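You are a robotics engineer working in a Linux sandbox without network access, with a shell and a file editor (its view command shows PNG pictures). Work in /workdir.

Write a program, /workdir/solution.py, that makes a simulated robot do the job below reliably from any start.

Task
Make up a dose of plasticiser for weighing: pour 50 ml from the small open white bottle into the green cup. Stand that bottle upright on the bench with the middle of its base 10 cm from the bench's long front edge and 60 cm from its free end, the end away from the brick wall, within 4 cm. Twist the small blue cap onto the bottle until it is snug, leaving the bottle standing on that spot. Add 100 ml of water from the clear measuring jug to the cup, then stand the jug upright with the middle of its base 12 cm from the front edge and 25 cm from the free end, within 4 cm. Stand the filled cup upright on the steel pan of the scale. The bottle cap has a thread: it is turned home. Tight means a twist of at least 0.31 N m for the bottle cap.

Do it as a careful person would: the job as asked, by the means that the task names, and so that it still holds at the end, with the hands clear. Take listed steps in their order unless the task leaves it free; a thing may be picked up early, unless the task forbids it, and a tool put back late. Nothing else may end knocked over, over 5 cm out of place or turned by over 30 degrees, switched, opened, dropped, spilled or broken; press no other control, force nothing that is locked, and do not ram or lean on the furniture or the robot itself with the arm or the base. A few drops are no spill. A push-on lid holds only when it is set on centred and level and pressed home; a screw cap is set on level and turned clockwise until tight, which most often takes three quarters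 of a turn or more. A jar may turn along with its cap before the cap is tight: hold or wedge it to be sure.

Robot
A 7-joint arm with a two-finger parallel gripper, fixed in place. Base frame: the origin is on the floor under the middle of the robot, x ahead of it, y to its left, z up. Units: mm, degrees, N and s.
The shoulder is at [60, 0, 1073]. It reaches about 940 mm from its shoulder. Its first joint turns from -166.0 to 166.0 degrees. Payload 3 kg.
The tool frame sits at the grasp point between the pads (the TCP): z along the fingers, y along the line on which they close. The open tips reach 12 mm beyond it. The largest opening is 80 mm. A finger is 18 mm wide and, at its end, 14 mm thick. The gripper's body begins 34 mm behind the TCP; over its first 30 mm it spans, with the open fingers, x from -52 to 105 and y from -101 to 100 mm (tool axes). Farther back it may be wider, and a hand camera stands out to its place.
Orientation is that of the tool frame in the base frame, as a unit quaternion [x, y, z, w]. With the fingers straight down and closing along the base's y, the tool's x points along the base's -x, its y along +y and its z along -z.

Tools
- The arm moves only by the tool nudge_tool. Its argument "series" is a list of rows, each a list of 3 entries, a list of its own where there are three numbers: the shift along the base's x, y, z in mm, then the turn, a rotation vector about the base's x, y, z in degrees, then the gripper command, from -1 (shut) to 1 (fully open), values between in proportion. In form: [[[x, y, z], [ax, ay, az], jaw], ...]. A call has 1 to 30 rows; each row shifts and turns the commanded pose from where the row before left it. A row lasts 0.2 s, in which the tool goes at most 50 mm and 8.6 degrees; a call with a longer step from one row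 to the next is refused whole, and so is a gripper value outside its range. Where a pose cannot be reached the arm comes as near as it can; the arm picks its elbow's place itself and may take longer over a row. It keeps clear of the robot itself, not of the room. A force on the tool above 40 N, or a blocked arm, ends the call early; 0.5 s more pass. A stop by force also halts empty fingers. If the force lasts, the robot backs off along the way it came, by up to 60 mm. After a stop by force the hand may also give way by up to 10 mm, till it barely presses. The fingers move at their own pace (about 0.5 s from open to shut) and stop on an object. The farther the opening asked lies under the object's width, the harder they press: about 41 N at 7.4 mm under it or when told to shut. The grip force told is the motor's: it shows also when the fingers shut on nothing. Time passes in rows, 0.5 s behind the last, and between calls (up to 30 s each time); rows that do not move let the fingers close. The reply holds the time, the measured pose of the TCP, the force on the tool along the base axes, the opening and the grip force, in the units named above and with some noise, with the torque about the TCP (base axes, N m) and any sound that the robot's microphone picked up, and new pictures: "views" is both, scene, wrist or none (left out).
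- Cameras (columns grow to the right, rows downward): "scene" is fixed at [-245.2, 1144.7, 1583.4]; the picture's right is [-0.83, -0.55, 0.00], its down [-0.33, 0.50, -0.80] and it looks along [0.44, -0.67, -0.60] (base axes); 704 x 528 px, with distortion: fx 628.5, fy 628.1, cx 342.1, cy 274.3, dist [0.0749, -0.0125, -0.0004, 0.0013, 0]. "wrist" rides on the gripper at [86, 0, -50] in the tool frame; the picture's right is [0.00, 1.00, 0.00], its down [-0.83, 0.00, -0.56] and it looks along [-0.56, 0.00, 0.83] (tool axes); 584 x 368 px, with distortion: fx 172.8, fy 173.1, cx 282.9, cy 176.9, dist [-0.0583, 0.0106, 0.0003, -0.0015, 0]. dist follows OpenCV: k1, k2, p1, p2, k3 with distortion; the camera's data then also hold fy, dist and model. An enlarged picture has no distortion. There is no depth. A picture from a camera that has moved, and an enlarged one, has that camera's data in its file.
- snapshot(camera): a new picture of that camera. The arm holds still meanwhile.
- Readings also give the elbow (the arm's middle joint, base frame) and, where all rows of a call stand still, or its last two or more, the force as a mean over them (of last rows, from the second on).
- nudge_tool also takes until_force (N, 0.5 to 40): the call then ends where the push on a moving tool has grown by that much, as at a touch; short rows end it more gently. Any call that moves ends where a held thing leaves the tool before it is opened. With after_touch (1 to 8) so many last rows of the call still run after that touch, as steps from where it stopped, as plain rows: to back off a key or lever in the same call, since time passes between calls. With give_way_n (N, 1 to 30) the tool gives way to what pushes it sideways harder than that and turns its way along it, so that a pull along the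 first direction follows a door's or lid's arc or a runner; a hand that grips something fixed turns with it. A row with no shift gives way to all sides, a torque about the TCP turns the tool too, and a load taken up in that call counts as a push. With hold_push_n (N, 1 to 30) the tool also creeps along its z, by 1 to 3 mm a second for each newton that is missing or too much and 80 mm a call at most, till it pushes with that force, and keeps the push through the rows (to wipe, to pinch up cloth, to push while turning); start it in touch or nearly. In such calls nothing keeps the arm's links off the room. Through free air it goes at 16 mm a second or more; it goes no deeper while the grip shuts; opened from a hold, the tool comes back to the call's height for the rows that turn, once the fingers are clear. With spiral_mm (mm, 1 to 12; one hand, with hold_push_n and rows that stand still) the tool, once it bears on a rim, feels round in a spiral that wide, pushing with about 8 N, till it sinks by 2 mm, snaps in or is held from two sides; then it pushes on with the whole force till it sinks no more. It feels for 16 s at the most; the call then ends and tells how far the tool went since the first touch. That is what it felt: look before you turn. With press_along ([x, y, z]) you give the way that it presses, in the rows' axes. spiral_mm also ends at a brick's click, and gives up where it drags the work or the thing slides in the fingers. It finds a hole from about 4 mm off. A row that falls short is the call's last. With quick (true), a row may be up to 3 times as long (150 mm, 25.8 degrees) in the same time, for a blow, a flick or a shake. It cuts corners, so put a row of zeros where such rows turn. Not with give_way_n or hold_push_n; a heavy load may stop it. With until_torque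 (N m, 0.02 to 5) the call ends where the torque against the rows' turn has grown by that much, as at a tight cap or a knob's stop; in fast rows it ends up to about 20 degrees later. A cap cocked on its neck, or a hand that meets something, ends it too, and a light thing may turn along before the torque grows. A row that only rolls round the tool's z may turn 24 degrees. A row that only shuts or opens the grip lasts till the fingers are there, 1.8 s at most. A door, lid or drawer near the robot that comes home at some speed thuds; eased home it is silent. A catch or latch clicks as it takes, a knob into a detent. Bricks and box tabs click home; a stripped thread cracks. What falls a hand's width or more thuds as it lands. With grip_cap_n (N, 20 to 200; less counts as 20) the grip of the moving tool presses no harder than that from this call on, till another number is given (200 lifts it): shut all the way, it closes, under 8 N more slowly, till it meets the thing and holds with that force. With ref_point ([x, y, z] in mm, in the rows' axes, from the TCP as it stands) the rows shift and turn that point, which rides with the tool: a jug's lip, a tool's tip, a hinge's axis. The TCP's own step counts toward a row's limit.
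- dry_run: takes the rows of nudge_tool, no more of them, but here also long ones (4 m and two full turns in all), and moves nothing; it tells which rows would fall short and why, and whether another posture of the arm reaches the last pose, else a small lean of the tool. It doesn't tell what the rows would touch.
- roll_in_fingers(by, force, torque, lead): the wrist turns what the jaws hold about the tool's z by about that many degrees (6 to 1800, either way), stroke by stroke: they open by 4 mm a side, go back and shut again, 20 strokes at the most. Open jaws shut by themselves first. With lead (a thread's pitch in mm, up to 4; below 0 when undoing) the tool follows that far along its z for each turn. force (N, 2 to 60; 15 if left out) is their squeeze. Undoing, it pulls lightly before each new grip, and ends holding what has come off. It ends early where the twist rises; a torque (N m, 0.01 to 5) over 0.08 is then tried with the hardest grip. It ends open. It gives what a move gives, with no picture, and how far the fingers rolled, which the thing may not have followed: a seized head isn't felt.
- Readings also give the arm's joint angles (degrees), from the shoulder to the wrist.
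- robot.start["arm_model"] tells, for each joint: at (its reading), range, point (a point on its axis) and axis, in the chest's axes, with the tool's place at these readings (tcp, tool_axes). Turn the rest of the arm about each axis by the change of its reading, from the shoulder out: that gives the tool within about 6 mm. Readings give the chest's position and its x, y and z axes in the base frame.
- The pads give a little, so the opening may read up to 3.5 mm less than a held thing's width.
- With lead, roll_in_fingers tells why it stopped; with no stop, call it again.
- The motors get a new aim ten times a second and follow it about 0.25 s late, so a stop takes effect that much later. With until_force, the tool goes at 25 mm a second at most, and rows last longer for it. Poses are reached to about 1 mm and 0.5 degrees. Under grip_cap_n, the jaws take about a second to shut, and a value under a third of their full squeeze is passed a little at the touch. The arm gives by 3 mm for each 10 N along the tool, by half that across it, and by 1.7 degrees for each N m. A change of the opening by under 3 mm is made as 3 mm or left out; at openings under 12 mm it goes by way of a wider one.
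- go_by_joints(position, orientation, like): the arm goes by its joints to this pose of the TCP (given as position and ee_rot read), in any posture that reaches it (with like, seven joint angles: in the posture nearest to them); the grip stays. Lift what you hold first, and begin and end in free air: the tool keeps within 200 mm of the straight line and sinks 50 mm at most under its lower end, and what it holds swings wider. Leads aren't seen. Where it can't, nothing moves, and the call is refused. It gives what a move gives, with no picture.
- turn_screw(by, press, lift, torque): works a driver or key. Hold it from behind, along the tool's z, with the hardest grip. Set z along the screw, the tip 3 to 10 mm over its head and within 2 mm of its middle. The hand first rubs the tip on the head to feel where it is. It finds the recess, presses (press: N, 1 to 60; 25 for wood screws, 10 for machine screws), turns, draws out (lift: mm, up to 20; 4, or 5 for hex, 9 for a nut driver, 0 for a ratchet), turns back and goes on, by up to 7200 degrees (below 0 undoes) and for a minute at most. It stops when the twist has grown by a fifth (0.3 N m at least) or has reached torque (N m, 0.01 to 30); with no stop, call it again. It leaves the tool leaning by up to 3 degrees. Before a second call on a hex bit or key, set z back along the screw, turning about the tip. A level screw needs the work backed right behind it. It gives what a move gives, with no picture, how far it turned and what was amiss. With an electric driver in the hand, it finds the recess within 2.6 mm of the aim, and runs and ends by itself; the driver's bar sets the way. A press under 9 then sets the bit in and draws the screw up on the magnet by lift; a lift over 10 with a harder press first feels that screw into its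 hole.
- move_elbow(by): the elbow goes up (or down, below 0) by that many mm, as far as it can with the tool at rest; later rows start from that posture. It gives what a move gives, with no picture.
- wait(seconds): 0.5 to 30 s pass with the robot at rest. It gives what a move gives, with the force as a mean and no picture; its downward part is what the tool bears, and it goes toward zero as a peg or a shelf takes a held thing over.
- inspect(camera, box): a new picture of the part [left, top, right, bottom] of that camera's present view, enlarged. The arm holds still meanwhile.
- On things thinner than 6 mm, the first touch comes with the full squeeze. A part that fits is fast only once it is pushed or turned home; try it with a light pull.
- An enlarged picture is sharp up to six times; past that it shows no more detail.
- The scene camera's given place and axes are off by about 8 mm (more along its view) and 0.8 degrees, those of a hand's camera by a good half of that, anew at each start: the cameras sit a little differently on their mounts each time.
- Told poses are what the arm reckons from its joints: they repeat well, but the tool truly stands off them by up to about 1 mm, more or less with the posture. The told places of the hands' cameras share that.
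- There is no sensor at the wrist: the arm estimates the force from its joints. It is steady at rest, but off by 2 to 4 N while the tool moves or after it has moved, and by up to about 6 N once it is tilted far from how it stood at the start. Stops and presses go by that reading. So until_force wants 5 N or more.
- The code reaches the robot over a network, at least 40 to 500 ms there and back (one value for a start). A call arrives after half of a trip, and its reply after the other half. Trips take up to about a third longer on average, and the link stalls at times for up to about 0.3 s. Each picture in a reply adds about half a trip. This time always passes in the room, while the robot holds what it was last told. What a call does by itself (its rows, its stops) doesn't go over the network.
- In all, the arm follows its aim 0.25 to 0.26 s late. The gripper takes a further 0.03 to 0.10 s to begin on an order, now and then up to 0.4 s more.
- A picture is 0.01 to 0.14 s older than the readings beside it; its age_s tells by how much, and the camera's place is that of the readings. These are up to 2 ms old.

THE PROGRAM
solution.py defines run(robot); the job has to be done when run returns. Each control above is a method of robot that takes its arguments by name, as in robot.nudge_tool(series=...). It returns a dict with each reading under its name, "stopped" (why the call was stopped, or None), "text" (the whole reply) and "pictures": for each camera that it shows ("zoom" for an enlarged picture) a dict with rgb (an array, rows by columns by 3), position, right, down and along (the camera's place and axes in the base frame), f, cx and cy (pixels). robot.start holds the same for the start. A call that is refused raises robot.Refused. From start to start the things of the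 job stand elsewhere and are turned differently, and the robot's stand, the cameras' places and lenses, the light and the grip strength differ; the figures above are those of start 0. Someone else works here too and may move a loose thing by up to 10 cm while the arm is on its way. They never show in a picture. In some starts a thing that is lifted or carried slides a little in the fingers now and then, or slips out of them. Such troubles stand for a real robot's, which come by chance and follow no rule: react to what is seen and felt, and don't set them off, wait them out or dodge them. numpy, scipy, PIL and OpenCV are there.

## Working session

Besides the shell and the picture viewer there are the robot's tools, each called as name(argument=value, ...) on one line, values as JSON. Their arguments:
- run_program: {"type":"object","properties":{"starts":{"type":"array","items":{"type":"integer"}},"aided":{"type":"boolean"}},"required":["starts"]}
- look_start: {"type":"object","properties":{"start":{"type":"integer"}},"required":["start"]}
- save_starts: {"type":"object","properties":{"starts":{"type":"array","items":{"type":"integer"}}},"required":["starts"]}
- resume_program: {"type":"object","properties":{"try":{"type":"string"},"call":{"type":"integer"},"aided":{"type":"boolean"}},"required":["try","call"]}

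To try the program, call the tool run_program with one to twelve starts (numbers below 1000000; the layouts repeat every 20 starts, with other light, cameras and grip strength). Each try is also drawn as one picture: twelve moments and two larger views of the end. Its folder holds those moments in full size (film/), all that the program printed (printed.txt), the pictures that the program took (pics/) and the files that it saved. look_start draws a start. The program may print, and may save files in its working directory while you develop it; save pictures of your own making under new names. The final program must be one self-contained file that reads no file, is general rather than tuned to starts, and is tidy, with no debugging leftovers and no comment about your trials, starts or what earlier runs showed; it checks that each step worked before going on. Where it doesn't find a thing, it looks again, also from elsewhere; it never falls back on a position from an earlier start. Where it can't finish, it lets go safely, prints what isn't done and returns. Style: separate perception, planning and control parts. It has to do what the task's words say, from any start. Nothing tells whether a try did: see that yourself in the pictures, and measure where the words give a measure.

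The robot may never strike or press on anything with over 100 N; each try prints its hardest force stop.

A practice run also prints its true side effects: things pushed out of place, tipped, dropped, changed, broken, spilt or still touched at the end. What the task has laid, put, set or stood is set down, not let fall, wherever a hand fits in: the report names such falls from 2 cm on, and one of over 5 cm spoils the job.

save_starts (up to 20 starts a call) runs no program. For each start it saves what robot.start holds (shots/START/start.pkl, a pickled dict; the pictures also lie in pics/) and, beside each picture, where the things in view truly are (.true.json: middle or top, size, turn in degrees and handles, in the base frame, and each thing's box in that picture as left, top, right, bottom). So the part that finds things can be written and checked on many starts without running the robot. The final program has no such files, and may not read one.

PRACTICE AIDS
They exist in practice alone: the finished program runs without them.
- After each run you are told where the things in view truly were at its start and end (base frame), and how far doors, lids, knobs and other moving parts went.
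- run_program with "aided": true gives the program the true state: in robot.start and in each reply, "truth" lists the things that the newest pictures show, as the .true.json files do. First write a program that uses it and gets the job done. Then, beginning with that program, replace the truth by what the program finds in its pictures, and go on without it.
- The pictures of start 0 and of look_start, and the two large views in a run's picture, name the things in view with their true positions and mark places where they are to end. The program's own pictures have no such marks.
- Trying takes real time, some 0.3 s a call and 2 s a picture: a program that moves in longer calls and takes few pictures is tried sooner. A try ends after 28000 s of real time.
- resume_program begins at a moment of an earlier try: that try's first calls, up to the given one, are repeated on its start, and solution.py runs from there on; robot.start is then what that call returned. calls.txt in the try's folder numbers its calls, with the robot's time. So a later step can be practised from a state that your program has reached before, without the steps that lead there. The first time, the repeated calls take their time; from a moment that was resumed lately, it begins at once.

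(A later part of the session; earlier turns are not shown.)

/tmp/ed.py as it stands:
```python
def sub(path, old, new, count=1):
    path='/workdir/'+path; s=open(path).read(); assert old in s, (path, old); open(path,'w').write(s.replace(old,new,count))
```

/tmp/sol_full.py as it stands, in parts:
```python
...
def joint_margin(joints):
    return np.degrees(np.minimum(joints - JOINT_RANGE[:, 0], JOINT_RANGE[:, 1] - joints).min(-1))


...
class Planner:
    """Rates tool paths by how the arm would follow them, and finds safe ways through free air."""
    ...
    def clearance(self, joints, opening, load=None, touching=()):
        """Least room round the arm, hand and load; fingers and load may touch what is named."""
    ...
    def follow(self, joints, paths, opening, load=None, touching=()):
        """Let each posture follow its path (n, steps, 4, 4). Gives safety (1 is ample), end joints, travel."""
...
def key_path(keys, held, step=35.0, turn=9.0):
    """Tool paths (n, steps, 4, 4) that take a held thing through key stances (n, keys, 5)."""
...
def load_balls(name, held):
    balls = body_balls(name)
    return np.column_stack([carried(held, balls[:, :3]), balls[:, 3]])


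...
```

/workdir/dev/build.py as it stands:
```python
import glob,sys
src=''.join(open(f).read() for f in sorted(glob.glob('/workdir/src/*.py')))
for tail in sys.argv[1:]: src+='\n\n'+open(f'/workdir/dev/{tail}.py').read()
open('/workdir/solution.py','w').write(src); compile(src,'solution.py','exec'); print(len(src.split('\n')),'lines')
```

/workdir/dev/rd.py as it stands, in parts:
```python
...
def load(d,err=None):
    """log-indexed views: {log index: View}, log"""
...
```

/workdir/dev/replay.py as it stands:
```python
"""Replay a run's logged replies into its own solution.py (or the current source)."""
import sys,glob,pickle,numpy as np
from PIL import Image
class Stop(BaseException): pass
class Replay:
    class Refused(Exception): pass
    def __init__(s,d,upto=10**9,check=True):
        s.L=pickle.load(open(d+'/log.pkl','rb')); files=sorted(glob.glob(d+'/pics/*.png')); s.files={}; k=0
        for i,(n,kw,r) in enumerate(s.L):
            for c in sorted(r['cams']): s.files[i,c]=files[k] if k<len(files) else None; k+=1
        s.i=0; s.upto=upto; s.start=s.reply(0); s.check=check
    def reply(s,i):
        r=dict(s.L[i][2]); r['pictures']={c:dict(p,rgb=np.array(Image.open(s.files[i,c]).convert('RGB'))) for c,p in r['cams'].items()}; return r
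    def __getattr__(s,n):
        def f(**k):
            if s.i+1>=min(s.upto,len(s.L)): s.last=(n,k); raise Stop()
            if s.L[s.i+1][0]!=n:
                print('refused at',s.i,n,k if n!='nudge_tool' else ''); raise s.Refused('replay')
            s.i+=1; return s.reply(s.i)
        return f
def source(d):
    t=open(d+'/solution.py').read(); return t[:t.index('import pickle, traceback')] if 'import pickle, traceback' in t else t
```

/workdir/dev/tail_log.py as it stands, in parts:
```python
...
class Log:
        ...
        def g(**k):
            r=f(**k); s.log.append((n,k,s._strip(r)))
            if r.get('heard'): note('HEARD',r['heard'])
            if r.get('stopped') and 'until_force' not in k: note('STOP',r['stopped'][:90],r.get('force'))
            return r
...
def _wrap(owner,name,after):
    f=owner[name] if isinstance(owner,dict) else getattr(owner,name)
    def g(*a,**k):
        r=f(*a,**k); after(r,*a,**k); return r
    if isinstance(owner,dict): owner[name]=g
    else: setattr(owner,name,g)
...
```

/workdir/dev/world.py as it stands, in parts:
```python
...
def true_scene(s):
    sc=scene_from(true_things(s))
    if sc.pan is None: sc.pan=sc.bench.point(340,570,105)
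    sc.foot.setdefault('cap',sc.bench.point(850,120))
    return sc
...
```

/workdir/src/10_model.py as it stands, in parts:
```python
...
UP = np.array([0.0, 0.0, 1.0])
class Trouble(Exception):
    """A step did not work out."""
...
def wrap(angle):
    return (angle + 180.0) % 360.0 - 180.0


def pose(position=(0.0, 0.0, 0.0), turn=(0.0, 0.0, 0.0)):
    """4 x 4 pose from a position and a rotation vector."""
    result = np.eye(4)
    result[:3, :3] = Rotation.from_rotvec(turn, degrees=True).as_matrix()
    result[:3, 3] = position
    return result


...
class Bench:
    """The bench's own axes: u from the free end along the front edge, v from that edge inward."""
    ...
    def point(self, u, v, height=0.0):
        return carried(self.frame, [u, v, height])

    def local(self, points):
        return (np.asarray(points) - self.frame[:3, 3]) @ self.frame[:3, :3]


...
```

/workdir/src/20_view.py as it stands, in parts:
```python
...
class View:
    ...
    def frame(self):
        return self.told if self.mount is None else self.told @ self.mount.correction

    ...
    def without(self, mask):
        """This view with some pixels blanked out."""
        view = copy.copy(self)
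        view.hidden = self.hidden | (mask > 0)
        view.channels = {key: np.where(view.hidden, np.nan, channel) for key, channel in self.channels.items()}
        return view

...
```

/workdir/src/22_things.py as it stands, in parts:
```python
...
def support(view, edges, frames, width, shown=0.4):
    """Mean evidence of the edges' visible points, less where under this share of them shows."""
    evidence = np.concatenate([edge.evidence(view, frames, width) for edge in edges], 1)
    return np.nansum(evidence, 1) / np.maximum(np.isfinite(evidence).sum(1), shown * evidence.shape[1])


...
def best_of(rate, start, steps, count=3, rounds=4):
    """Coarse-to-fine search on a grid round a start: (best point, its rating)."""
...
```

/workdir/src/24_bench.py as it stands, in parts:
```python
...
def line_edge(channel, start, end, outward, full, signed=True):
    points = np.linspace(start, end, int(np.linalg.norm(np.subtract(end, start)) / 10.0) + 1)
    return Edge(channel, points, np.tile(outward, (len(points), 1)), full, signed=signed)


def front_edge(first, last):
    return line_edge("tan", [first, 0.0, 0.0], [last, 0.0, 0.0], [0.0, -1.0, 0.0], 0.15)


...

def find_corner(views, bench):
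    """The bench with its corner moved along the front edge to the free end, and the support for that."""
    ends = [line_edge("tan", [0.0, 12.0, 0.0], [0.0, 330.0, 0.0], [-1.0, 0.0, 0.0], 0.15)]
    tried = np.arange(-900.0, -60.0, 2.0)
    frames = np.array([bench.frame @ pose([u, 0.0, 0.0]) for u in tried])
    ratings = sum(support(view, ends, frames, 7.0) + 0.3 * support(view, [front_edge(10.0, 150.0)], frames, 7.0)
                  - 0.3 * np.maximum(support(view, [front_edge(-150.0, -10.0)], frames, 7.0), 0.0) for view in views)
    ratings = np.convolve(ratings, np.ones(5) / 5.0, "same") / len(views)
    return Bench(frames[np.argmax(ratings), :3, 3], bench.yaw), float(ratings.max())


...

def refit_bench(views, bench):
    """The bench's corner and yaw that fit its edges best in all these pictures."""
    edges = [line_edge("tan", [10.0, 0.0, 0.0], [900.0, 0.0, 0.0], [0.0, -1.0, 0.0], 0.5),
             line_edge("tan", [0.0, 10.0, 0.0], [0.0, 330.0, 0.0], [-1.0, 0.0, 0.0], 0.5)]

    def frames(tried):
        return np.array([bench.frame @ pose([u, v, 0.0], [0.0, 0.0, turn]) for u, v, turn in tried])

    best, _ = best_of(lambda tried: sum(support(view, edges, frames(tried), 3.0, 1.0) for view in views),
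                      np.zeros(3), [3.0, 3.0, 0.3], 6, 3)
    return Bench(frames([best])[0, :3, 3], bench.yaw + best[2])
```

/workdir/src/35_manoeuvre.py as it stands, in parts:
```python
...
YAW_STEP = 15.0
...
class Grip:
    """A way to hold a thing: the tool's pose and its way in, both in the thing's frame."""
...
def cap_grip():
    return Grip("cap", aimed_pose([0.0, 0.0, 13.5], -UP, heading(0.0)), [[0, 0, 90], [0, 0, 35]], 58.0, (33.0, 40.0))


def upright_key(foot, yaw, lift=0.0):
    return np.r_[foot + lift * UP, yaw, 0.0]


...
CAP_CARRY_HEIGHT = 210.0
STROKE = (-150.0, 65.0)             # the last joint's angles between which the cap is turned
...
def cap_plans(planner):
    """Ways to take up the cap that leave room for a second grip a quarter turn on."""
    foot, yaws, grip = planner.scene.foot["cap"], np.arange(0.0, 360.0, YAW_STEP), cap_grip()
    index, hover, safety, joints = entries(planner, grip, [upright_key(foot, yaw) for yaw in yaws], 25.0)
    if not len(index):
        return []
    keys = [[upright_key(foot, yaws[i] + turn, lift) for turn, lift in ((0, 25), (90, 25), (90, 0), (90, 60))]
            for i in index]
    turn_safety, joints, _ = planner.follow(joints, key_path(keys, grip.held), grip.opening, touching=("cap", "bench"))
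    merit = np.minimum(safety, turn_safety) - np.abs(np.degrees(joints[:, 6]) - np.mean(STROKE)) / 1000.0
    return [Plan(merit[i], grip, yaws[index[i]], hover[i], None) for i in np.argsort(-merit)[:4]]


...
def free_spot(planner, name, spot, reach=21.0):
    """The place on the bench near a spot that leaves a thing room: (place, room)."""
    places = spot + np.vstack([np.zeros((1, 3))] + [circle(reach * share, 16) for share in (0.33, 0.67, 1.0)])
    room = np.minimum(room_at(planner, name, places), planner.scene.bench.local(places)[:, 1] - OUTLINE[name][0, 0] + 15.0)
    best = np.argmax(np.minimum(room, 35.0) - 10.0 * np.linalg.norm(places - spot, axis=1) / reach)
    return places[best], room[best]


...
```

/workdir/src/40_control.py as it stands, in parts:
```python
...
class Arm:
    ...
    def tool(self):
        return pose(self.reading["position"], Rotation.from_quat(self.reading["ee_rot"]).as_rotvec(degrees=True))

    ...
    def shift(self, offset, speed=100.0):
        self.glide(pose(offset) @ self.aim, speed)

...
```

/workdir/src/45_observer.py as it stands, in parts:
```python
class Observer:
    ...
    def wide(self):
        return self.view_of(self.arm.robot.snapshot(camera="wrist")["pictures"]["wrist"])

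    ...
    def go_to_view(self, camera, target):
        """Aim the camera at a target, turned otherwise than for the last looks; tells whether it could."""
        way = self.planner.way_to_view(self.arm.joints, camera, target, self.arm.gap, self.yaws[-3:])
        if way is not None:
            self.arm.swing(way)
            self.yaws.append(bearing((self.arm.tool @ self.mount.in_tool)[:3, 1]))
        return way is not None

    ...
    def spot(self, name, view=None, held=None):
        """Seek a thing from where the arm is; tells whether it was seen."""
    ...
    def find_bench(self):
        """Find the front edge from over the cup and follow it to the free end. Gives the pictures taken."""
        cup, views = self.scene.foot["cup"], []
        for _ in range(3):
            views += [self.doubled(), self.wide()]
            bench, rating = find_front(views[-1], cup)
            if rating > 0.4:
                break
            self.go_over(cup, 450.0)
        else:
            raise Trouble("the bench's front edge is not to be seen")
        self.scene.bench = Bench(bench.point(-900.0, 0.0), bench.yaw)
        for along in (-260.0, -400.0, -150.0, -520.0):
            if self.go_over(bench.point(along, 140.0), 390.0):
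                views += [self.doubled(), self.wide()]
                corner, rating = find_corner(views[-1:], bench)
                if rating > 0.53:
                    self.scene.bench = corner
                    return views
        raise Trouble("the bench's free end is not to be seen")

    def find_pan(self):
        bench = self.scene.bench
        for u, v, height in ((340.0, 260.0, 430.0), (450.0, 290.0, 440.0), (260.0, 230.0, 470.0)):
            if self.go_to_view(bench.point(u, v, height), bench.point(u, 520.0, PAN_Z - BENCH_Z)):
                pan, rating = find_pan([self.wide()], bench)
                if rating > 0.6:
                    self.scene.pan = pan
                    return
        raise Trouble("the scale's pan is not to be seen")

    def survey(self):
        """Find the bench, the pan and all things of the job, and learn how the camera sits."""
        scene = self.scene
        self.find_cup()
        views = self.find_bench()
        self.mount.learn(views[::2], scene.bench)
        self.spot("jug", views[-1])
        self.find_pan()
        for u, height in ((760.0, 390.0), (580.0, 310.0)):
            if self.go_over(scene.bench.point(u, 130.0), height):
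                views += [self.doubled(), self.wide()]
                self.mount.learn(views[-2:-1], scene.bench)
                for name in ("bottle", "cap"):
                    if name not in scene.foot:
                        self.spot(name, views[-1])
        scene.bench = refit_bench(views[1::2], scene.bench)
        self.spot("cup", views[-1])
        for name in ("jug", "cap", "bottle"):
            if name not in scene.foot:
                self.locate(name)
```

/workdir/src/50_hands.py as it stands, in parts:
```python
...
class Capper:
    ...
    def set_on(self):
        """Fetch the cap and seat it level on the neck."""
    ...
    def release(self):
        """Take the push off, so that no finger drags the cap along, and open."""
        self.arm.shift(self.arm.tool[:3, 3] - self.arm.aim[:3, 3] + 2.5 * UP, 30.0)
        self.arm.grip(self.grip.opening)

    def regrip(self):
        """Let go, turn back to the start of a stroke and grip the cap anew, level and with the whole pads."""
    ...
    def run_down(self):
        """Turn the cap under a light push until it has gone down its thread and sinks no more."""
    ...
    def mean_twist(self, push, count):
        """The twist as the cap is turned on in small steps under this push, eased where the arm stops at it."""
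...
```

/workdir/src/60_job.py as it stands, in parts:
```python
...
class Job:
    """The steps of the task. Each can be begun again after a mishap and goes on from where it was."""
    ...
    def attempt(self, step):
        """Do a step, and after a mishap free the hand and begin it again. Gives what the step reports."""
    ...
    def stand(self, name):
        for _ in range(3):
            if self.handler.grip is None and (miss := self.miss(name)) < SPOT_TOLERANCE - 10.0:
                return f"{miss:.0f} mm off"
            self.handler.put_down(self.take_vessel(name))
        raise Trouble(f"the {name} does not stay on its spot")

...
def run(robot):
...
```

```bash
cd /workdir; python3 - <<'EOF'
import sys; sys.path.insert(0,'/tmp')
from ed import sub
sub('src/45_observer.py','''    def find_pan(self):''','''    def sight_end(self):
        """Find the free end again from right over it, where nothing but the floor shows beyond. Gives that picture."""
        bench = self.scene.bench
        for u, v, height in ((45.0, 160.0, 340.0), (20.0, 100.0, 400.0), (70.0, 220.0, 400.0), (70.0, 40.0, 300.0)):
            if self.go_to_view(bench.point(u, v, height), bench.point(u, v + 20.0)):
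                view = self.wide()
                corner, rating = find_corner(view, bench, -70.0, 70.0)
                if rating > 0.6:
                    self.scene.bench = corner
                    return view
        raise Trouble("the bench's free end is not to be seen from above")

    def find_pan(self):''')
sub('src/45_observer.py','corner, rating = find_corner(views[-1:], bench)','corner, rating = find_corner(views[-1], bench, -900.0, -60.0)')
sub('src/45_observer.py','''        self.spot("jug", views[-1])
        self.find_pan()
''','''        self.spot("jug", views[-1])
        end_view = self.sight_end()
        self.find_pan()
''')
sub('src/45_observer.py','refit_bench(views[1::2], scene.bench)','refit_bench(views[1::2], end_view, scene.bench)')
s=open('src/24_bench.py').read()
a=s.index('def find_corner'); b=s.index('def find_pan'); c=s.index('def refit_bench')
s=s[:a]+'''def end_edge():
    return line_edge("tan", [0.0, 12.0, 0.0], [0.0, 330.0, 0.0], [-1.0, 0.0, 0.0], 0.15)


def find_corner(view, bench, first, last):
    """The bench with its corner moved along the front edge to the free end, and the support for that."""
    frames = np.array([bench.frame @ pose([u, 0.0, 0.0]) for u in np.arange(first, last, 2.0)])
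    ratings = (support(view, [end_edge()], frames, 7.0) + 0.3 * support(view, [front_edge(10.0, 150.0)], frames, 7.0)
               - 0.3 * np.maximum(support(view, [front_edge(-150.0, -10.0)], frames, 7.0), 0.0))
    ratings = np.convolve(ratings, np.ones(5) / 5.0, "same")
    return Bench(frames[np.argmax(ratings), :3, 3], bench.yaw), float(ratings.max())


'''+s[b:c]+'''def refit_bench(views, end_view, bench):
    """The bench's corner and yaw that best fit its front edge in some pictures and its free end in another."""
    front = line_edge("tan", [10.0, 0.0, 0.0], [900.0, 0.0, 0.0], [0.0, -1.0, 0.0], 0.5)

    def frames(tried):
        return np.array([bench.frame @ pose([u, v, 0.0], [0.0, 0.0, turn]) for u, v, turn in tried])

    def rate(tried):
        fronts = sum(support(view, [front], frames(tried), 3.0, 1.0) for view in views)
        return fronts + 0.3 * support(end_view, [end_edge()], frames(tried), 3.0)

    best, _ = best_of(rate, np.zeros(3), [3.0, 3.0, 0.3], 6, 3)
    return Bench(frames([best])[0, :3, 3], bench.yaw + best[2])
'''
open('src/24_bench.py','w').write(s)
open('dev/tail_survey.py','w').write('''
_wrap(_G,'find_corner',lambda r,v,b,f,l: print('corner',r[0].frame[:2,3].round(),round(r[1],2),'eye',r[0].local(v.eye).round()))
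def dev_run(robot):
    job=Job(robot); job.attempt(job.observer.survey); s=job.scene
    print(s.bench.frame[:2,3].round(),round(s.bench.yaw,1))
''')
EOF
python3 dev/build.py tail_log tail_survey; cat dev/tail_cap.py
```

```text
2318 lines
def dev_run(robot):
    job=Job(robot); job.observer.survey()
    h=job.handler
    print(job.attempt(lambda: job.stand('bottle')))
    job.TRIES=2
    print(job.attempt(job.cap))
```

run_program(starts=[60,42,67,51,74,75,76,79], aided=true)

```text
start 60: the program ran to its end; ended at 33 s after 27 calls; force stops 0; side effects: none; picture: runs/034_start60/film.png
truly, at the start (base frame, mm): plasticiser bottle middle [561.0, 460.0, 932.0], turned -5.0 degrees; mixing cup middle [280.0, 440.0, 893.0], turned 0.0 degrees; front of the bench top [700.0, 440.0, 850.0], turned 0.0 degrees; measuring jug middle [128.0, 434.0, 922.0], turned -76.0 degrees; bench scale pan top [140.0, 880.0, 955.0], turned 0.0 degrees
truly, at the end (base frame, mm): plasticiser bottle middle [561.0, 460.0, 932.0], turned -5.0 degrees; mixing cup middle [280.0, 440.0, 893.0], turned 0.0 degrees; measuring jug middle [128.0, 434.0, 922.0], turned -76.0 degrees; bench scale pan top [140.0, 880.0, 955.0], turned 0.0 degrees; mortar dropping middle [400.0, 620.0, 861.0], turned 100.0 degrees; masonry sponge middle [270.0, 620.0, 873.0]; half brick middle [520.0, 655.0, 878.0], turned 8.0 degrees; bottle cap middle [650.0, 430.0, 858.0], turned 0.0 degrees; bench scale tare button middle [200.0, 716.0, 914.0], slid to -0.0 (shut 0.0, open 2.0); scrubbing brush middle [97.0, 620.0, 892.0], turned 2.0 degrees; face brick middle [710.0, 665.0, 878.0], turned -4.0 degrees; power isolator middle [510.0, 888.0, 990.0], turned to 0.0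 degrees (shut -90.0, open 0.0)
truly, parts that move: bench scale tare button slides from 0 (shut) to 2 (open) mm: -0 at the start, -0 to -0 on the way, -0 at the end; spray bottle trigger turns from 0 (shut) to 20 (open) degrees: -0 at the start, -0 to -0 on the way, -0 at the end; power isolator turns from -90 (shut) to 0 (open) degrees: 0 at the start, 0 to 0 on the way, 0 at the end; belt direction switch turns from -40 (shut) to 40 (open) degrees: 40 at the start, 40 to 40 on the way, 40 at the end; start button slides from 0 (shut) to 5 (open) mm: -0 at the start, -0 to -0 on the way, -0 at the end; belt speed dial turns from -60 (shut) to 60 (open) degrees: 0 at the start, 0 to 0 on the way, 0 at the end; mortar pump slides from 0 (shut) to 35 (open) mm: -0 at the start, -0 to -0 on the way, -0 at the end
corner [-207.  308.] 0.8 eye [224. 141. 390.]
corner [-203.  308.] 0.88 eye [ 29. 163. 345.]
[-199.  308.] 0.3

start 42: the program ran to its end; ended at 24 s after 24 calls; force stops 0; side effects: none; picture: runs/034_start42/film.png
truly, at the start (base frame, mm): plasticiser bottle middle [563.0, 386.0, 932.0], turned 70.0 degrees; mixing cup middle [275.0, 475.0, 893.0], turned 173.0 degrees; front of the bench top [700.0, 390.0, 850.0], turned 0.0 degrees; measuring jug middle [83.0, 441.0, 922.0], turned -43.0 degrees; bench scale pan top [140.0, 854.0, 955.0], turned 0.0 degrees; masonry sponge middle [270.0, 594.0, 873.0]; mortar dropping middle [400.0, 594.0, 861.0], turned 100.0 degrees; bench scale tare button middle [200.0, 690.0, 914.0], slid to -0.0 (shut 0.0, open 2.0); scrubbing brush middle [97.0, 594.0, 892.0], turned 2.0 degrees; half brick middle [520.0, 629.0, 878.0], turned 8.0 degrees
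truly, at the end (base frame, mm): plasticiser bottle middle [563.0, 386.0, 932.0], turned 70.0 degrees; mixing cup middle [275.0, 475.0, 893.0], turned 173.0 degrees; front of the bench top [700.0, 390.0, 850.0], turned 0.0 degrees; measuring jug middle [83.0, 441.0, 922.0], turned -43.0 degrees; bench scale pan top [140.0, 854.0, 955.0], turned 0.0 degrees; mortar dropping middle [400.0, 594.0, 861.0], turned 100.0 degrees; masonry sponge middle [270.0, 594.0, 873.0]; half brick middle [520.0, 629.0, 878.0], turned 8.0 degrees; bottle cap middle [650.0, 404.0, 858.0], turned 0.0 degrees; bench scale tare button middle [200.0, 690.0, 914.0], slid to -0.0 (shut 0.0, open 2.0); scrubbing brush middle [97.0, 594.0, 892.0], turned 2.0 degrees; face brick middle [710.0, 639.0, 878.0], turned -4.0 degrees; power isolator middle [510.0, 838.0, 990.0], turned to 0.0 degrees (shut -90.0, open 0.0)
truly, parts that move: bench scale tare button slides from 0 (shut) to 2 (open) mm: -0 at the start, -0 to -0 on the way, -0 at the end; power isolator turns from -90 (shut) to 0 (open) degrees: 0 at the start, 0 to 0 on the way, 0 at the end; belt direction switch turns from -40 (shut) to 40 (open) degrees: 40 at the start, 40 to 40 on the way, 40 at the end; mortar pump slides from 0 (shut) to 35 (open) mm: -0 at the start, -0 to -0 on the way, -0 at the end; start button slides from 0 (shut) to 5 (open) mm: -0 at the start, -0 to -0 on the way, -0 at the end; belt speed dial turns from -60 (shut) to 60 (open) degrees: 0 at the start, 0 to 0 on the way, 0 at the end; stop button slides from 0 (shut) to 5 (open) mm: -0 at the start, -0 to -0 on the way, -0 at the end
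corner [-228.  263.] 0.89 eye [246. 141. 390.]
corner [-202.  263.] 0.82 eye [ 17. 162. 348.]
[-199.  255.] 0.4

start 67: the program ran to its end; ended at 32 s after 28 calls; force stops 0; side effects: none; picture: runs/034_start67/film.png
truly, at the start (base frame, mm): plasticiser bottle middle [621.0, 458.0, 932.0], turned 6.0 degrees; mixing cup middle [330.0, 440.0, 893.0], turned 0.0 degrees; front of the bench top [750.0, 440.0, 850.0], turned 0.0 degrees; measuring jug middle [185.0, 440.0, 922.0], turned 0.0 degrees; bench scale pan top [190.0, 880.0, 955.0], turned 0.0 degrees
truly, at the end (base frame, mm): plasticiser bottle middle [621.0, 458.0, 932.0], turned 6.0 degrees; mixing cup middle [330.0, 440.0, 893.0], turned 0.0 degrees; front of the bench top [750.0, 440.0, 850.0], turned 0.0 degrees; measuring jug middle [185.0, 440.0, 922.0], turned 0.0 degrees; bench scale pan top [190.0, 880.0, 955.0], turned 0.0 degrees; masonry sponge middle [320.0, 620.0, 873.0]; mortar dropping middle [450.0, 620.0, 861.0], turned 100.0 degrees; half brick middle [570.0, 655.0, 878.0], turned 8.0 degrees; bench scale tare button middle [250.0, 716.0, 914.0], slid to -0.0 (shut 0.0, open 2.0); scrubbing brush middle [147.0, 620.0, 892.0], turned 2.0 degrees; bottle cap middle [700.0, 430.0, 858.0], turned 0.0 degrees; face brick middle [760.0, 665.0, 878.0], turned -4.0 degrees; power isolator middle [560.0, 888.0, 990.0], turned to 0.0 degrees (shut -90.0, open 0.0)
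truly, parts that move: bench scale tare button slides from 0 (shut) to 2 (open) mm: -0 at the start, -0 to -0 on the way, -0 at the end; power isolator turns from -90 (shut) to 0 (open) degrees: 0 at the start, 0 to 0 on the way, 0 at the end; mortar pump slides from 0 (shut) to 35 (open) mm: -0 at the start, -0 to -0 on the way, -0 at the end; belt direction switch turns from -40 (shut) to 40 (open) degrees: 40 at the start, 40 to 40 on the way, 40 at the end; start button slides from 0 (shut) to 5 (open) mm: -0 at the start, -0 to -0 on the way, -0 at the end; belt speed dial turns from -60 (shut) to 60 (open) degrees: 0 at the start, 0 to 0 on the way, 0 at the end
corner [-168.  310.] 0.79 eye [236. 140. 390.]
corner [-152.  310.] 0.82 eye [ 28. 163. 341.]
[-151.  302.] 0.5

start 51: the program ran to its end; ended at 28 s after 27 calls; force stops 0; side effects: none; picture: runs/034_start51/film.png
truly, at the start (base frame, mm): plasticiser bottle middle [581.0, -126.0, 932.0], turned -45.0 degrees; mixing cup middle [424.0, 70.0, 893.0], turned 48.0 degrees; front of the bench top [700.0, -219.0, 850.0], turned -45.0 degrees; measuring jug middle [266.0, 184.0, 922.0], turned 177.0 degrees; bench scale pan top [602.0, 475.0, 955.0], turned -45.0 degrees; bottle cap middle [644.0, -204.0, 858.0], turned -45.0 degrees
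truly, at the end (base frame, mm): plasticiser bottle middle [581.0, -126.0, 932.0], turned -45.0 degrees; mixing cup middle [424.0, 70.0, 893.0], turned 48.0 degrees; front of the bench top [700.0, -219.0, 850.0], turned -45.0 degrees; measuring jug middle [266.0, 184.0, 922.0], turned 177.0 degrees; bench scale pan top [602.0, 475.0, 955.0], turned -45.0 degrees; masonry sponge middle [510.0, 199.0, 873.0]; mortar dropping middle [602.0, 107.0, 861.0], turned 55.0 degrees; half brick middle [711.0, 47.0, 878.0], turned -37.0 degrees; bench scale tare button middle [528.0, 317.0, 914.0], slid to -0.0 (shut 0.0, open 2.0); scrubbing brush middle [387.0, 321.0, 892.0], turned -43.0 degrees; bottle cap middle [644.0, -204.0, 858.0], turned -45.0 degrees
truly, parts that move: bench scale tare button slides from 0 (shut) to 2 (open) mm: -0 at the start, -0 to -0 on the way, -0 at the end; mortar pump slides from 0 (shut) to 35 (open) mm: -0 at the start, -0 to -0 on the way, -0 at the end; power isolator turns from -90 (shut) to 0 (open) degrees: 0 at the start, 0 to 0 on the way, 0 at the end; belt direction switch turns from -40 (shut) to 40 (open) degrees: 40 at the start, 40 to 40 on the way, 40 at the end
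corner [-30. 322.] 0.84 eye [241. 140. 390.]
corner [-31. 324.] 0.94 eye [ 47. 161. 341.]
[-33. 322.] -44.6

start 74: the program ran to its end; ended at 37 s after 28 calls; force stops 0; side effects: none; picture: runs/034_start74/film.png
truly, at the start (base frame, mm): plasticiser bottle middle [539.0, 436.0, 932.0], turned 73.0 degrees; mixing cup middle [272.0, 400.0, 893.0], turned 10.0 degrees; front of the bench top [700.0, 440.0, 850.0], turned 0.0 degrees; measuring jug middle [102.0, 450.0, 922.0], turned -107.0 degrees; bench scale pan top [140.0, 880.0, 955.0], turned 0.0 degrees
truly, at the end (base frame, mm): plasticiser bottle middle [539.0, 436.0, 932.0], turned 73.0 degrees; mixing cup middle [272.0, 400.0, 893.0], turned 10.0 degrees; front of the bench top [700.0, 440.0, 850.0], turned 0.0 degrees; measuring jug middle [102.0, 450.0, 922.0], turned -107.0 degrees; bench scale pan top [140.0, 880.0, 955.0], turned 0.0 degrees; masonry sponge middle [270.0, 620.0, 873.0]; mortar dropping middle [400.0, 620.0, 861.0], turned 100.0 degrees; half brick middle [520.0, 655.0, 878.0], turned 8.0 degrees; scrubbing brush middle [97.0, 620.0, 892.0], turned 2.0 degrees; bottle cap middle [650.0, 430.0, 858.0], turned 0.0 degrees; power isolator middle [510.0, 888.0, 990.0], turned to 0.0 degrees (shut -90.0, open 0.0); face brick middle [710.0, 665.0, 878.0], turned -4.0 degrees
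truly, parts that move: bench scale tare button slides from 0 (shut) to 2 (open) mm: -0 at the start, -0 to -0 on the way, -0 at the end; spray bottle trigger turns from 0 (shut) to 20 (open) degrees: -0 at the start, -0 to -0 on the way, -0 at the end; power isolator turns from -90 (shut) to 0 (open) degrees: 0 at the start, 0 to 0 on the way, 0 at the end; mortar pump slides from 0 (shut) to 35 (open) mm: -0 at the start, -0 to -0 on the way, -0 at the end; belt direction switch turns from -40 (shut) to 40 (open) degrees: 40 at the start, 40 to 40 on the way, 40 at the end; start button slides from 0 (shut) to 5 (open) mm: -0 at the start, -0 to -0 on the way, -0 at the end; belt speed dial turns from -60 (shut) to 60 (open) degrees: 0 at the start, 0 to 0 on the way, 0 at the end
corner [-235.  308.] 0.76 eye [247. 140. 390.]
corner [-201.  309.] 0.89 eye [ 10. 159. 340.]
[-200.  303.] 0.6

start 75: the program ran to its end; ended at 43 s after 35 calls; force stops 0; side effects: none; picture: runs/034_start75/film.png
truly, at the start (base frame, mm): plasticiser bottle middle [438.0, 156.0, 932.0], turned -45.0 degrees; mixing cup middle [209.0, 320.0, 893.0], turned -144.0 degrees; front of the bench top [559.0, 64.0, 850.0], turned -45.0 degrees; measuring jug middle [82.0, 462.0, 922.0], turned 105.0 degrees; bench scale pan top [460.0, 757.0, 955.0], turned -45.0 degrees; bottle cap middle [502.0, 78.0, 858.0], turned -45.0 degrees
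truly, at the end (base frame, mm): plasticiser bottle middle [438.0, 156.0, 932.0], turned -45.0 degrees; mixing cup middle [209.0, 320.0, 893.0], turned -144.0 degrees; front of the bench top [559.0, 64.0, 850.0], turned -45.0 degrees; measuring jug middle [82.0, 462.0, 922.0], turned 105.0 degrees; bench scale pan top [460.0, 757.0, 955.0], turned -45.0 degrees; scrubbing brush middle [245.0, 603.0, 892.0], turned -43.0 degrees; masonry sponge middle [368.0, 481.0, 873.0]; bench scale tare button middle [386.0, 599.0, 914.0], slid to -0.0 (shut 0.0, open 2.0)
truly, parts that move: bench scale tare button slides from 0 (shut) to 2 (open) mm: -0 at the start, -0 to -0 on the way, -0 at the end; spray bottle trigger turns from 0 (shut) to 20 (open) degrees: -0 at the start, -0 to -0 on the way, -0 at the end
corner [-174.  612.] 0.91 eye [221. 139. 390.]
corner [-173.  610.] 0.84 eye [ 43. 159. 339.]
[-172.  606.] -44.7

start 76: the program ran to its end; ended at 37 s after 24 calls; force stops 0; side effects: none; picture: runs/034_start76/film.png
truly, at the start (base frame, mm): plasticiser bottle middle [533.0, 381.0, 932.0], turned 127.0 degrees; mixing cup middle [280.0, 413.0, 893.0], turned 0.0 degrees; front of the bench top [700.0, 390.0, 850.0], turned 0.0 degrees; measuring jug middle [85.0, 436.0, 922.0], turned -80.0 degrees; bench scale pan top [140.0, 853.0, 955.0], turned 0.0 degrees
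truly, at the end (base frame, mm): plasticiser bottle middle [533.0, 381.0, 932.0], turned 127.0 degrees; mixing cup middle [280.0, 413.0, 893.0], turned 0.0 degrees; measuring jug middle [85.0, 436.0, 922.0], turned -80.0 degrees; bench scale pan top [140.0, 853.0, 955.0], turned 0.0 degrees; mortar dropping middle [400.0, 593.0, 861.0], turned 100.0 degrees; masonry sponge middle [270.0, 593.0, 873.0]; half brick middle [520.0, 628.0, 878.0], turned 8.0 degrees; bottle cap middle [650.0, 403.0, 858.0], turned 0.0 degrees; bench scale tare button middle [200.0, 689.0, 914.0], slid to -0.0 (shut 0.0, open 2.0); scrubbing brush middle [97.0, 593.0, 892.0], turned 2.0 degrees; face brick middle [710.0, 638.0, 878.0], turned -4.0 degrees; power isolator middle [510.0, 838.0, 990.0], turned to 0.0 degrees (shut -90.0, open 0.0)
truly, parts that move: bench scale tare button slides from 0 (shut) to 2 (open) mm: -0 at the start, -0 to -0 on the way, -0 at the end; power isolator turns from -90 (shut) to 0 (open) degrees: 0 at the start, 0 to 0 on the way, 0 at the end; belt direction switch turns from -40 (shut) to 40 (open) degrees: 40 at the start, 40 to 40 on the way, 40 at the end; mortar pump slides from 0 (shut) to 35 (open) mm: -0 at the start, -0 to -0 on the way, -0 at the end; belt speed dial turns from -60 (shut) to 60 (open) degrees: 0 at the start, 0 to 0 on the way, 0 at the end; start button slides from 0 (shut) to 5 (open) mm: -0 at the start, -0 to -0 on the way, -0 at the end; stop button slides from 0 (shut) to 5 (open) mm: -0 at the start, -0 to -0 on the way, -0 at the end
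corner [-211.  251.] 0.65 eye [236. 141. 390.]
corner [-199.  251.] 0.7 eye [ 33. 159. 331.]
[-199.  254.] 0.5

start 79: the program ran to its end; ended at 36 s after 24 calls; force stops 0; side effects: none; picture: runs/034_start79/film.png
truly, at the start (base frame, mm): plasticiser bottle middle [600.0, 324.0, 932.0], turned 0.0 degrees; mixing cup middle [327.0, 339.0, 893.0], turned -45.0 degrees; front of the bench top [750.0, 340.0, 850.0], turned 0.0 degrees; measuring jug middle [155.0, 305.0, 922.0], turned 83.0 degrees; bench scale pan top [190.0, 764.0, 955.0], turned 0.0 degrees; bench scale tare button middle [250.0, 600.0, 914.0], slid to -0.0 (shut 0.0, open 2.0); scrubbing brush middle [147.0, 504.0, 892.0], turned 2.0 degrees; masonry sponge middle [320.0, 504.0, 873.0]; bench scale middle [190.0, 744.0, 1060.0], turned 0.0 degrees; mortar dropping middle [450.0, 504.0, 861.0], turned 100.0 degrees
truly, at the end (base frame, mm): plasticiser bottle middle [600.0, 324.0, 932.0], turned 0.0 degrees; mixing cup middle [327.0, 339.0, 893.0], turned -45.0 degrees; front of the bench top [750.0, 340.0, 850.0], turned 0.0 degrees; measuring jug middle [155.0, 305.0, 922.0], turned 83.0 degrees; mortar dropping middle [450.0, 504.0, 861.0], turned 100.0 degrees; half brick middle [570.0, 539.0, 878.0], turned 8.0 degrees; masonry sponge middle [320.0, 504.0, 873.0]; bottle cap middle [700.0, 314.0, 858.0], turned 0.0 degrees; bench scale tare button middle [250.0, 600.0, 914.0], slid to -0.0 (shut 0.0, open 2.0); scrubbing brush middle [147.0, 504.0, 892.0], turned 2.0 degrees; face brick middle [760.0, 549.0, 878.0], turned -4.0 degrees; power isolator middle [560.0, 788.0, 990.0], turned to 0.0 degrees (shut -90.0, open 0.0)
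truly, parts that move: bench scale tare button slides from 0 (shut) to 2 (open) mm: -0 at the start, -0 to -0 on the way, -0 at the end; power isolator turns from -90 (shut) to 0 (open) degrees: 0 at the start, 0 to 0 on the way, 0 at the end; belt direction switch turns from -40 (shut) to 40 (open) degrees: 40 at the start, 40 to 40 on the way, 40 at the end; belt speed dial turns from -60 (shut) to 60 (open) degrees: 0 at the start, 0 to 0 on the way, 0 at the end; start button slides from 0 (shut) to 5 (open) mm: -0 at the start, -0 to -0 on the way, -0 at the end; mortar pump slides from 0 (shut) to 35 (open) mm: -0 at the start, -0 to -0 on the way, -0 at the end; stop button slides from 0 (shut) to 5 (open) mm: -0 at the start, -0 to -0 on the way, -0 at the end
corner [-165.  208.] 0.82 eye [234. 140. 390.]
corner [-149.  208.] 0.88 eye [ 26. 159. 340.]
[-150.  206.] 0.2
```

```bash
cd /workdir; cat > /tmp/rp.py <<'EOF'
import sys; sys.path.insert(0,'/workdir/dev')
from replay import *
d='/workdir/runs/033_start75'
exec(source(d)); r=Replay(d,140)
np.set_printoptions(precision=2,suppress=True,linewidth=200)
old=Grip.rate
def rate(self,planner,joints,keys,touching=()):
    out=old(self,planner,joints,keys,touching)
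    if self.name=='cap' and len(keys)==1:
        print('rate',out[0],np.degrees(joints),np.degrees(out[1]),keys)
        P=key_path(keys,self.held); j=np.atleast_2d(joints)
        for k in range(P.shape[1]):
            s,j,_=planner.without('cap').follow(j,P[:,k:k+1],37,load_balls('cap',self.held)); print(s,joint_margin(j),planner.without('cap').clearance(j,37,load_balls('cap',self.held)),planner.without('cap').clearance(j,37))
        print(planner.scene.foot)
    return out
Grip.rate=rate
try: run(r)
except Stop: pass
EOF
python3 /tmp/rp.py
```

```text
Done: find the bench and the things.
Done: pour the plasticiser (50 ml).
Done: stand the bottle on its spot (2 mm off).
rate [-1.15] [-23.9 -20.4  31.7 136.8  12.2  60.9 -44.2] [[ -8.85 -39.96  38.69 147.52  25.69  67.83 -32.6 ]] [[array([ 501.87,   79.01, 1060.  ,  225.  ,    0.  ]), array([ 324.91,  254.78, 1060.  ,  225.  ,    0.  ])]]
[1.] [34.75] [67.7] [67.7]
[1.] [32.34] [43.5] [43.5]
[0.84] [30.3] [20.91] [20.91]
[0.03] [28.64] [0.66] [0.66]
[-0.65] [27.36] [-16.3] [-16.3]
[-1.15] [26.48] [-28.84] [-28.84]
[-1.44] [26.] [-36.04] [-36.04]
[-1.51] [25.91] [-37.83] [-37.83]
{'cup': array([206.82, 319.93, 850.  ]), 'jug': array([ 84.08, 446.74, 850.  ]), 'bottle': array([324.91, 254.78, 850.  ])}
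Mishap: there is no free way for the cap.
```

```bash
cd /workdir; python3 - <<'EOF'
import sys; sys.path.insert(0,'/tmp')
from ed import sub
sub('src/35_manoeuvre.py','''    """Ways to take up the cap that leave room for a second grip a quarter turn on."""
    foot, yaws, grip = planner.scene.foot["cap"], np.arange(0.0, 360.0, YAW_STEP), cap_grip()
''','''    """Ways to take up the cap that leave room for a second grip a quarter turn on, and for the way to the bottle."""
    foot, yaws, grip = planner.scene.foot["cap"], np.arange(0.0, 360.0, YAW_STEP), cap_grip()
''')
sub('src/35_manoeuvre.py','''    keys = [[upright_key(foot, yaws[i] + turn, lift) for turn, lift in ((0, 25), (90, 25), (90, 0), (90, 60))]
            for i in index]
    turn_safety, joints, _ = planner.follow(joints, key_path(keys, grip.held), grip.opening, touching=("cap", "bench"))
    merit = np.minimum(safety, turn_safety) - np.abs(np.degrees(joints[:, 6]) - np.mean(STROKE)) / 1000.0
''','''    bottle = planner.scene.foot["bottle"]
    stops = ((foot, 0.0, 25.0), (foot, 90.0, 25.0), (foot, 90.0, 0.0), (foot, 90.0, CAP_CARRY_HEIGHT),
             (bottle, 90.0, CAP_CARRY_HEIGHT))
    keys = [[upright_key(place, yaws[i] + turn, lift) for place, turn, lift in stops] for i in index]
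    way_safety, joints, _ = planner.follow(joints, key_path(keys, grip.held), grip.opening, touching=("cap", "bench"))
    merit = np.minimum(safety, way_safety) - np.abs(np.degrees(joints[:, 6]) - np.mean(STROKE)) / 1000.0
''')
EOF
cat > /tmp/cp.py <<'EOF'
import sys; sys.path.insert(0,'/workdir/dev')
from world import *
np.set_printoptions(precision=2,suppress=True,linewidth=200)
for s in range(20):
    sc=true_scene(s)
    if len(sc.foot)<4: print(s,'missing',sc.foot.keys()); 
    P=Planner(sc)
    sc.foot['bottle']=free_spot(P,'bottle',sc.bench.point(600,100))[0]
    plans=cap_plans(P); g=cap_grip(); out=[]
    for p in plans[:2]:
        f=sc.foot['cap']; b=sc.foot['bottle']
        keys=[upright_key(f,p.yaw,90),upright_key(f,p.yaw+90,25),upright_key(f,p.yaw+90,210),upright_key(b,p.yaw+90,210)]
        _,j,_=P.follow(p.hover,key_path([keys],g.held),58,touching=('cap','bench'))
        roll=np.degrees(j[0,6]); y=p.yaw+90+roll-STROKE[0]
        keys=[keys[-1],upright_key(b,y-180,210),upright_key(b,y,210),upright_key(b,y,152),upright_key(b,y-225,152)]
        sf,j,_=P.without('bottle').without('cap').follow(j,key_path([keys],g.held),58)
        out.append((round(p.merit,2),round(sf[0],2),np.degrees(j[0]).round()))
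    print(s,*out[0],'|',*out[1][:2])
EOF
python3 /tmp/cp.py
```

```text
0 1.0 1.0 [-33.  11.  85. 126. -14.  54.  58.] | 1.0 1.0
1 1.0 1.0 [111.   2. -69. 126.   2.  53.  70.] | 1.0 1.0
2 1.0 1.0 [ 38.  -5.   9. 133.   1.  52.  75.] | 1.0 1.0
3 0.55 1.0 [ 54.   6.  -7. 119.   1.  55.  74.] | 0.54 1.0
4 1.0 1.0 [-69.  -9.  11. 138.   2.  51.  74.] | 1.0 1.0
5 1.0 1.0 [-33.  11.  85. 126. -14.  54.  58.] | 1.0 1.0
6 1.0 1.0 [ 36. -17.  10. 146.   4.  51.  71.] | 1.0 1.0
7 0.55 1.0 [ 54.   6.  -7. 119.   1.  55.  74.] | 0.54 1.0
8 1.0 1.0 [-33.  11.  85. 126. -14.  54.  58.] | 1.0 1.0
9 1.0 1.0 [-71.  19. 124. 139. -20.  54.  63.] | 1.0 1.0
10 1.0 1.0 [ -9.  -7.  47. 133.   6.  52.  77.] | 1.0 1.0
11 1.0 1.0 [-73. -44.  63. 146.  43.  66.  63.] | 1.0 1.0
12 1.0 1.0 [111.   2. -69. 126.   2.  53.  70.] | 1.0 1.0
13 1.0 1.0 [-33.  11.  85. 126. -14.  54.  58.] | 1.0 1.0
14 1.0 1.0 [-33.  11.  85. 126. -14.  54.  58.] | 1.0 1.0
15 1.0 0.69 [  9. -33.  35. 155.  22.  56.  65.] | 0.99 0.93
16 1.0 1.0 [ 38.  -5.   9. 133.   1.  52.  75.] | 1.0 1.0
17 1.0 1.0 [-33.  11.  85. 126. -14.  54.  58.] | 1.0 1.0
18 1.0 1.0 [ 38.  -5.   9. 133.   1.  52.  75.] | 1.0 1.0
19 1.0 1.0 [ -9.  -7.  47. 133.   6.  52.  77.] | 1.0 1.0
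```

```bash
cd /workdir; cat > dev/tail_twist.py <<'EOF'

def dev_run(robot):
    job=Job(robot); job.attempt(job.observer.survey); job.attempt(lambda: job.stand('bottle'))
    c=job.capper; arm=job.arm
    def yaws():
        t={x['name']:x for x in robot.snapshot(camera='wrist')['truth']}
        b,k=t.get('plasticiser bottle'),t.get('bottle cap')
        return (b and b['yaw']),(k and k['yaw']),(b and b.get('tilt'))
    c.set_on(); c.regrip(); c.run_down(); c.regrip()
    print('grip',arm.reading['gripper_force'],'seated',yaws())
    idle=c.mean_twist(0.0,10)
    for push in (12.,22.,30.,37.,37.):
        b0=yaws(); r0=c.roll; z0=arm.tool[2,3]
        t=c.mean_twist(push,9)-idle; b=yaws()
        print(push,'F %.1f T %.2f'%(arm.push,t),'roll %.0f'%(c.roll-r0),'bottle %.1f'%wrap(b[0]-b0[0]),'cap %.1f'%wrap(b[1]-b0[1]),'rel %.1f'%wrap(b[1]-b[0]),'sank %.1f'%(z0-arm.tool[2,3]),b[2])
    c.release(); arm.shift(90*UP); print(yaws())
EOF
python3 dev/build.py tail_log tail_twist; python3 - <<'EOF'
import json
print(json.load(open('/workdir/shots/9/pics/000_scene.true.json'))['things'][0])
EOF
```

```text
2331 lines
{'name': 'plasticiser bottle', 'centre': [511.0, 373.0, 932.0], 'size': [70.0, 70.0, 165.0], 'yaw': -51.0, 'tilt': 0, 'foot_top_z': [850.0, 1015.0], 'box': [293, 131, 329, 203]}
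```

run_program(starts=[69,76], aided=true)

```text
start 69: the program ran to its end; ended at 45 s after 27 calls; force stops 6, the hardest at 62 N; side effects: none; picture: runs/035_start69/film.png
truly, at the start (base frame, mm): plasticiser bottle middle [511.0, 373.0, 932.0], turned -51.0 degrees; mixing cup middle [230.0, 400.0, 893.0], turned 0.0 degrees; front of the bench top [650.0, 390.0, 850.0], turned 0.0 degrees; measuring jug middle [85.0, 400.0, 922.0], turned 0.0 degrees; bench scale pan top [90.0, 840.0, 955.0], turned 0.0 degrees; scrubbing brush middle [47.0, 580.0, 892.0], turned 2.0 degrees; bench scale tare button middle [150.0, 676.0, 914.0], slid to -0.0 (shut 0.0, open 2.0); masonry sponge middle [220.0, 580.0, 873.0]; bench scale middle [90.0, 820.0, 1060.0], turned 0.0 degrees
truly, at the end (base frame, mm): plasticiser bottle middle [511.0, 373.0, 932.0], turned -51.0 degrees; mixing cup middle [230.0, 400.0, 893.0], turned 0.0 degrees; front of the bench top [650.0, 390.0, 850.0], turned 0.0 degrees; measuring jug middle [85.0, 400.0, 922.0], turned 0.0 degrees; bench scale pan top [90.0, 840.0, 955.0], turned 0.0 degrees
truly, parts that move: bench scale tare button slides from 0 (shut) to 2 (open) mm: -0 at the start, -0 to -0 on the way, -0 at the end
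Mishap: a move was cut short (the force on the tool passed its limit at 40 N (the readings are from after the stop); the commanded pose is now the measured one).
Mishap: a move was cut short (the force on the tool passed its limit at 40 N (the readings are from after the stop); the commanded pose is now the measured one).
Mishap: a move was cut short (the force on the tool passed its limit at 62 N (the readings are from after the stop); the commanded pose is now the measured one).
Mishap while letting go: a move was cut short (stopped in row 5: the force on the tool passed its limit at 42 N (the readings are from after the stop); the commanded pose is now the measured one).
Mishap: a move was cut short (the force on the tool passed its limit at 40 N (the readings are from after the stop); the commanded pose is now the measured one).
Mishap: a move was cut short (the force on the tool passed its limit at 40 N (the readings are from after the stop); the commanded pose is now the measured one).
^^^^^
  File "solution.py", line 1534, in go_over
    return any(self.go_to_view(place + (height + rise) * UP + back * inward, place)
               for rise, back in ((0.0, 0.0), (0.0, 90.0), (60.0, -60.0), (0.0, 180.0)))
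  File "solution.py", line 1534, in <genexpr>
    return any(self.go_to_view(place + (height + rise) * UP + back * inward, place)
               ~~~~~~~~~~~~~~~^^^^^^^^^^^^^^^^^^^^^^^^^^^^^^^^^^^^^^^^^^^^^^^^^^^^^
  File "solution.py", line 1527, in go_to_view
    self.arm.swing(way)
    ~~~~~~~~~~~~~~^^^^^
  File "solution.py", line 1463, in swing
    self.hop(joints)
    ~~~~~~~~^^^^^^^^
  File "solution.py", line 1476, in hop
    raise Trouble(f"a move was cut short ({self.reading['stopped']})")
<run_path>.Trouble: a move was cut short (the force on the tool passed its limit at 40 N (the readings are from after the stop); the commanded pose is now the measured one)

start 76: the program ran to its end; ended at 420 s after 227 calls; force stops 1, the hardest at 40 N; side effects: none; picture: runs/035_start76/film.png
truly, at the start (base frame, mm): plasticiser bottle middle [533.0, 381.0, 932.0], turned 127.0 degrees; mixing cup middle [280.0, 413.0, 893.0], turned 0.0 degrees; front of the bench top [700.0, 390.0, 850.0], turned 0.0 degrees; measuring jug middle [85.0, 436.0, 922.0], turned -80.0 degrees; bench scale pan top [140.0, 853.0, 955.0], turned 0.0 degrees
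truly, at the end (base frame, mm): plasticiser bottle middle [403.0, 363.0, 932.0], turned 152.0 degrees; mixing cup middle [280.0, 413.0, 893.0], turned 0.0 degrees; front of the bench top [700.0, 390.0, 850.0], turned 0.0 degrees; measuring jug middle [85.0, 436.0, 922.0], turned -80.0 degrees; bench scale pan top [140.0, 853.0, 955.0], turned 0.0 degrees; bottle cap middle [403.0, 363.0, 1010.0], turned -173.0 degrees; mortar dropping middle [400.0, 593.0, 861.0], turned 100.0 degrees; masonry sponge middle [270.0, 593.0, 873.0]; half brick middle [520.0, 628.0, 878.0], turned 8.0 degrees; bench scale tare button middle [200.0, 689.0, 914.0], slid to -0.0 (shut 0.0, open 2.0); scrubbing brush middle [97.0, 593.0, 892.0], turned 2.0 degrees
truly, parts that move: bench scale tare button slides from 0 (shut) to 2 (open) mm: -0 at the start, -0 to -0 on the way, -0 at the end; power isolator turns from -90 (shut) to 0 (open) degrees: 0 at the start, 0 to 0 on the way, 0 at the end; belt direction switch turns from -40 (shut) to 40 (open) degrees: 40 at the start, 40 to 40 on the way, 40 at the end; mortar pump slides from 0 (shut) to 35 (open) mm: -0 at the start, -0 to -0 on the way, -0 at the end; belt speed dial turns from -60 (shut) to 60 (open) degrees: 0 at the start, 0 to 0 on the way, 0 at the end; start button slides from 0 (shut) to 5 (open) mm: -0 at the start, -0 to -0 on the way, -0 at the end; stop button slides from 0 (shut) to 5 (open) mm: -0 at the start, -0 to -0 on the way, -0 at the end; emergency stop slides from 0 (shut) to 8 (open) mm: 0 at the start, 0 to 0 on the way, 0 at the end
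grip 32.4 seated (-1.0, 44.0, 0)
12.0 F 10.2 T 0.09 roll 35 bottle -36.0 cap -35.0 rel 46.0 sank 0.3 0
22.0 F 21.0 T 0.18 roll 36 bottle -33.0 cap -36.0 rel 42.0 sank 0.0 0
30.0 F 29.0 T 0.25 roll 36 bottle -32.0 cap -35.0 rel 39.0 sank 0.4 0
37.0 F 31.7 T 0.37 roll -132 bottle -30.0 cap -33.0 rel 36.0 sank 0.7 0
37.0 F 34.8 T 0.33 roll 20 bottle -35.0 cap -35.0 rel 35.0 sank -1.3 0
(152.0, -173.0, 0)
```

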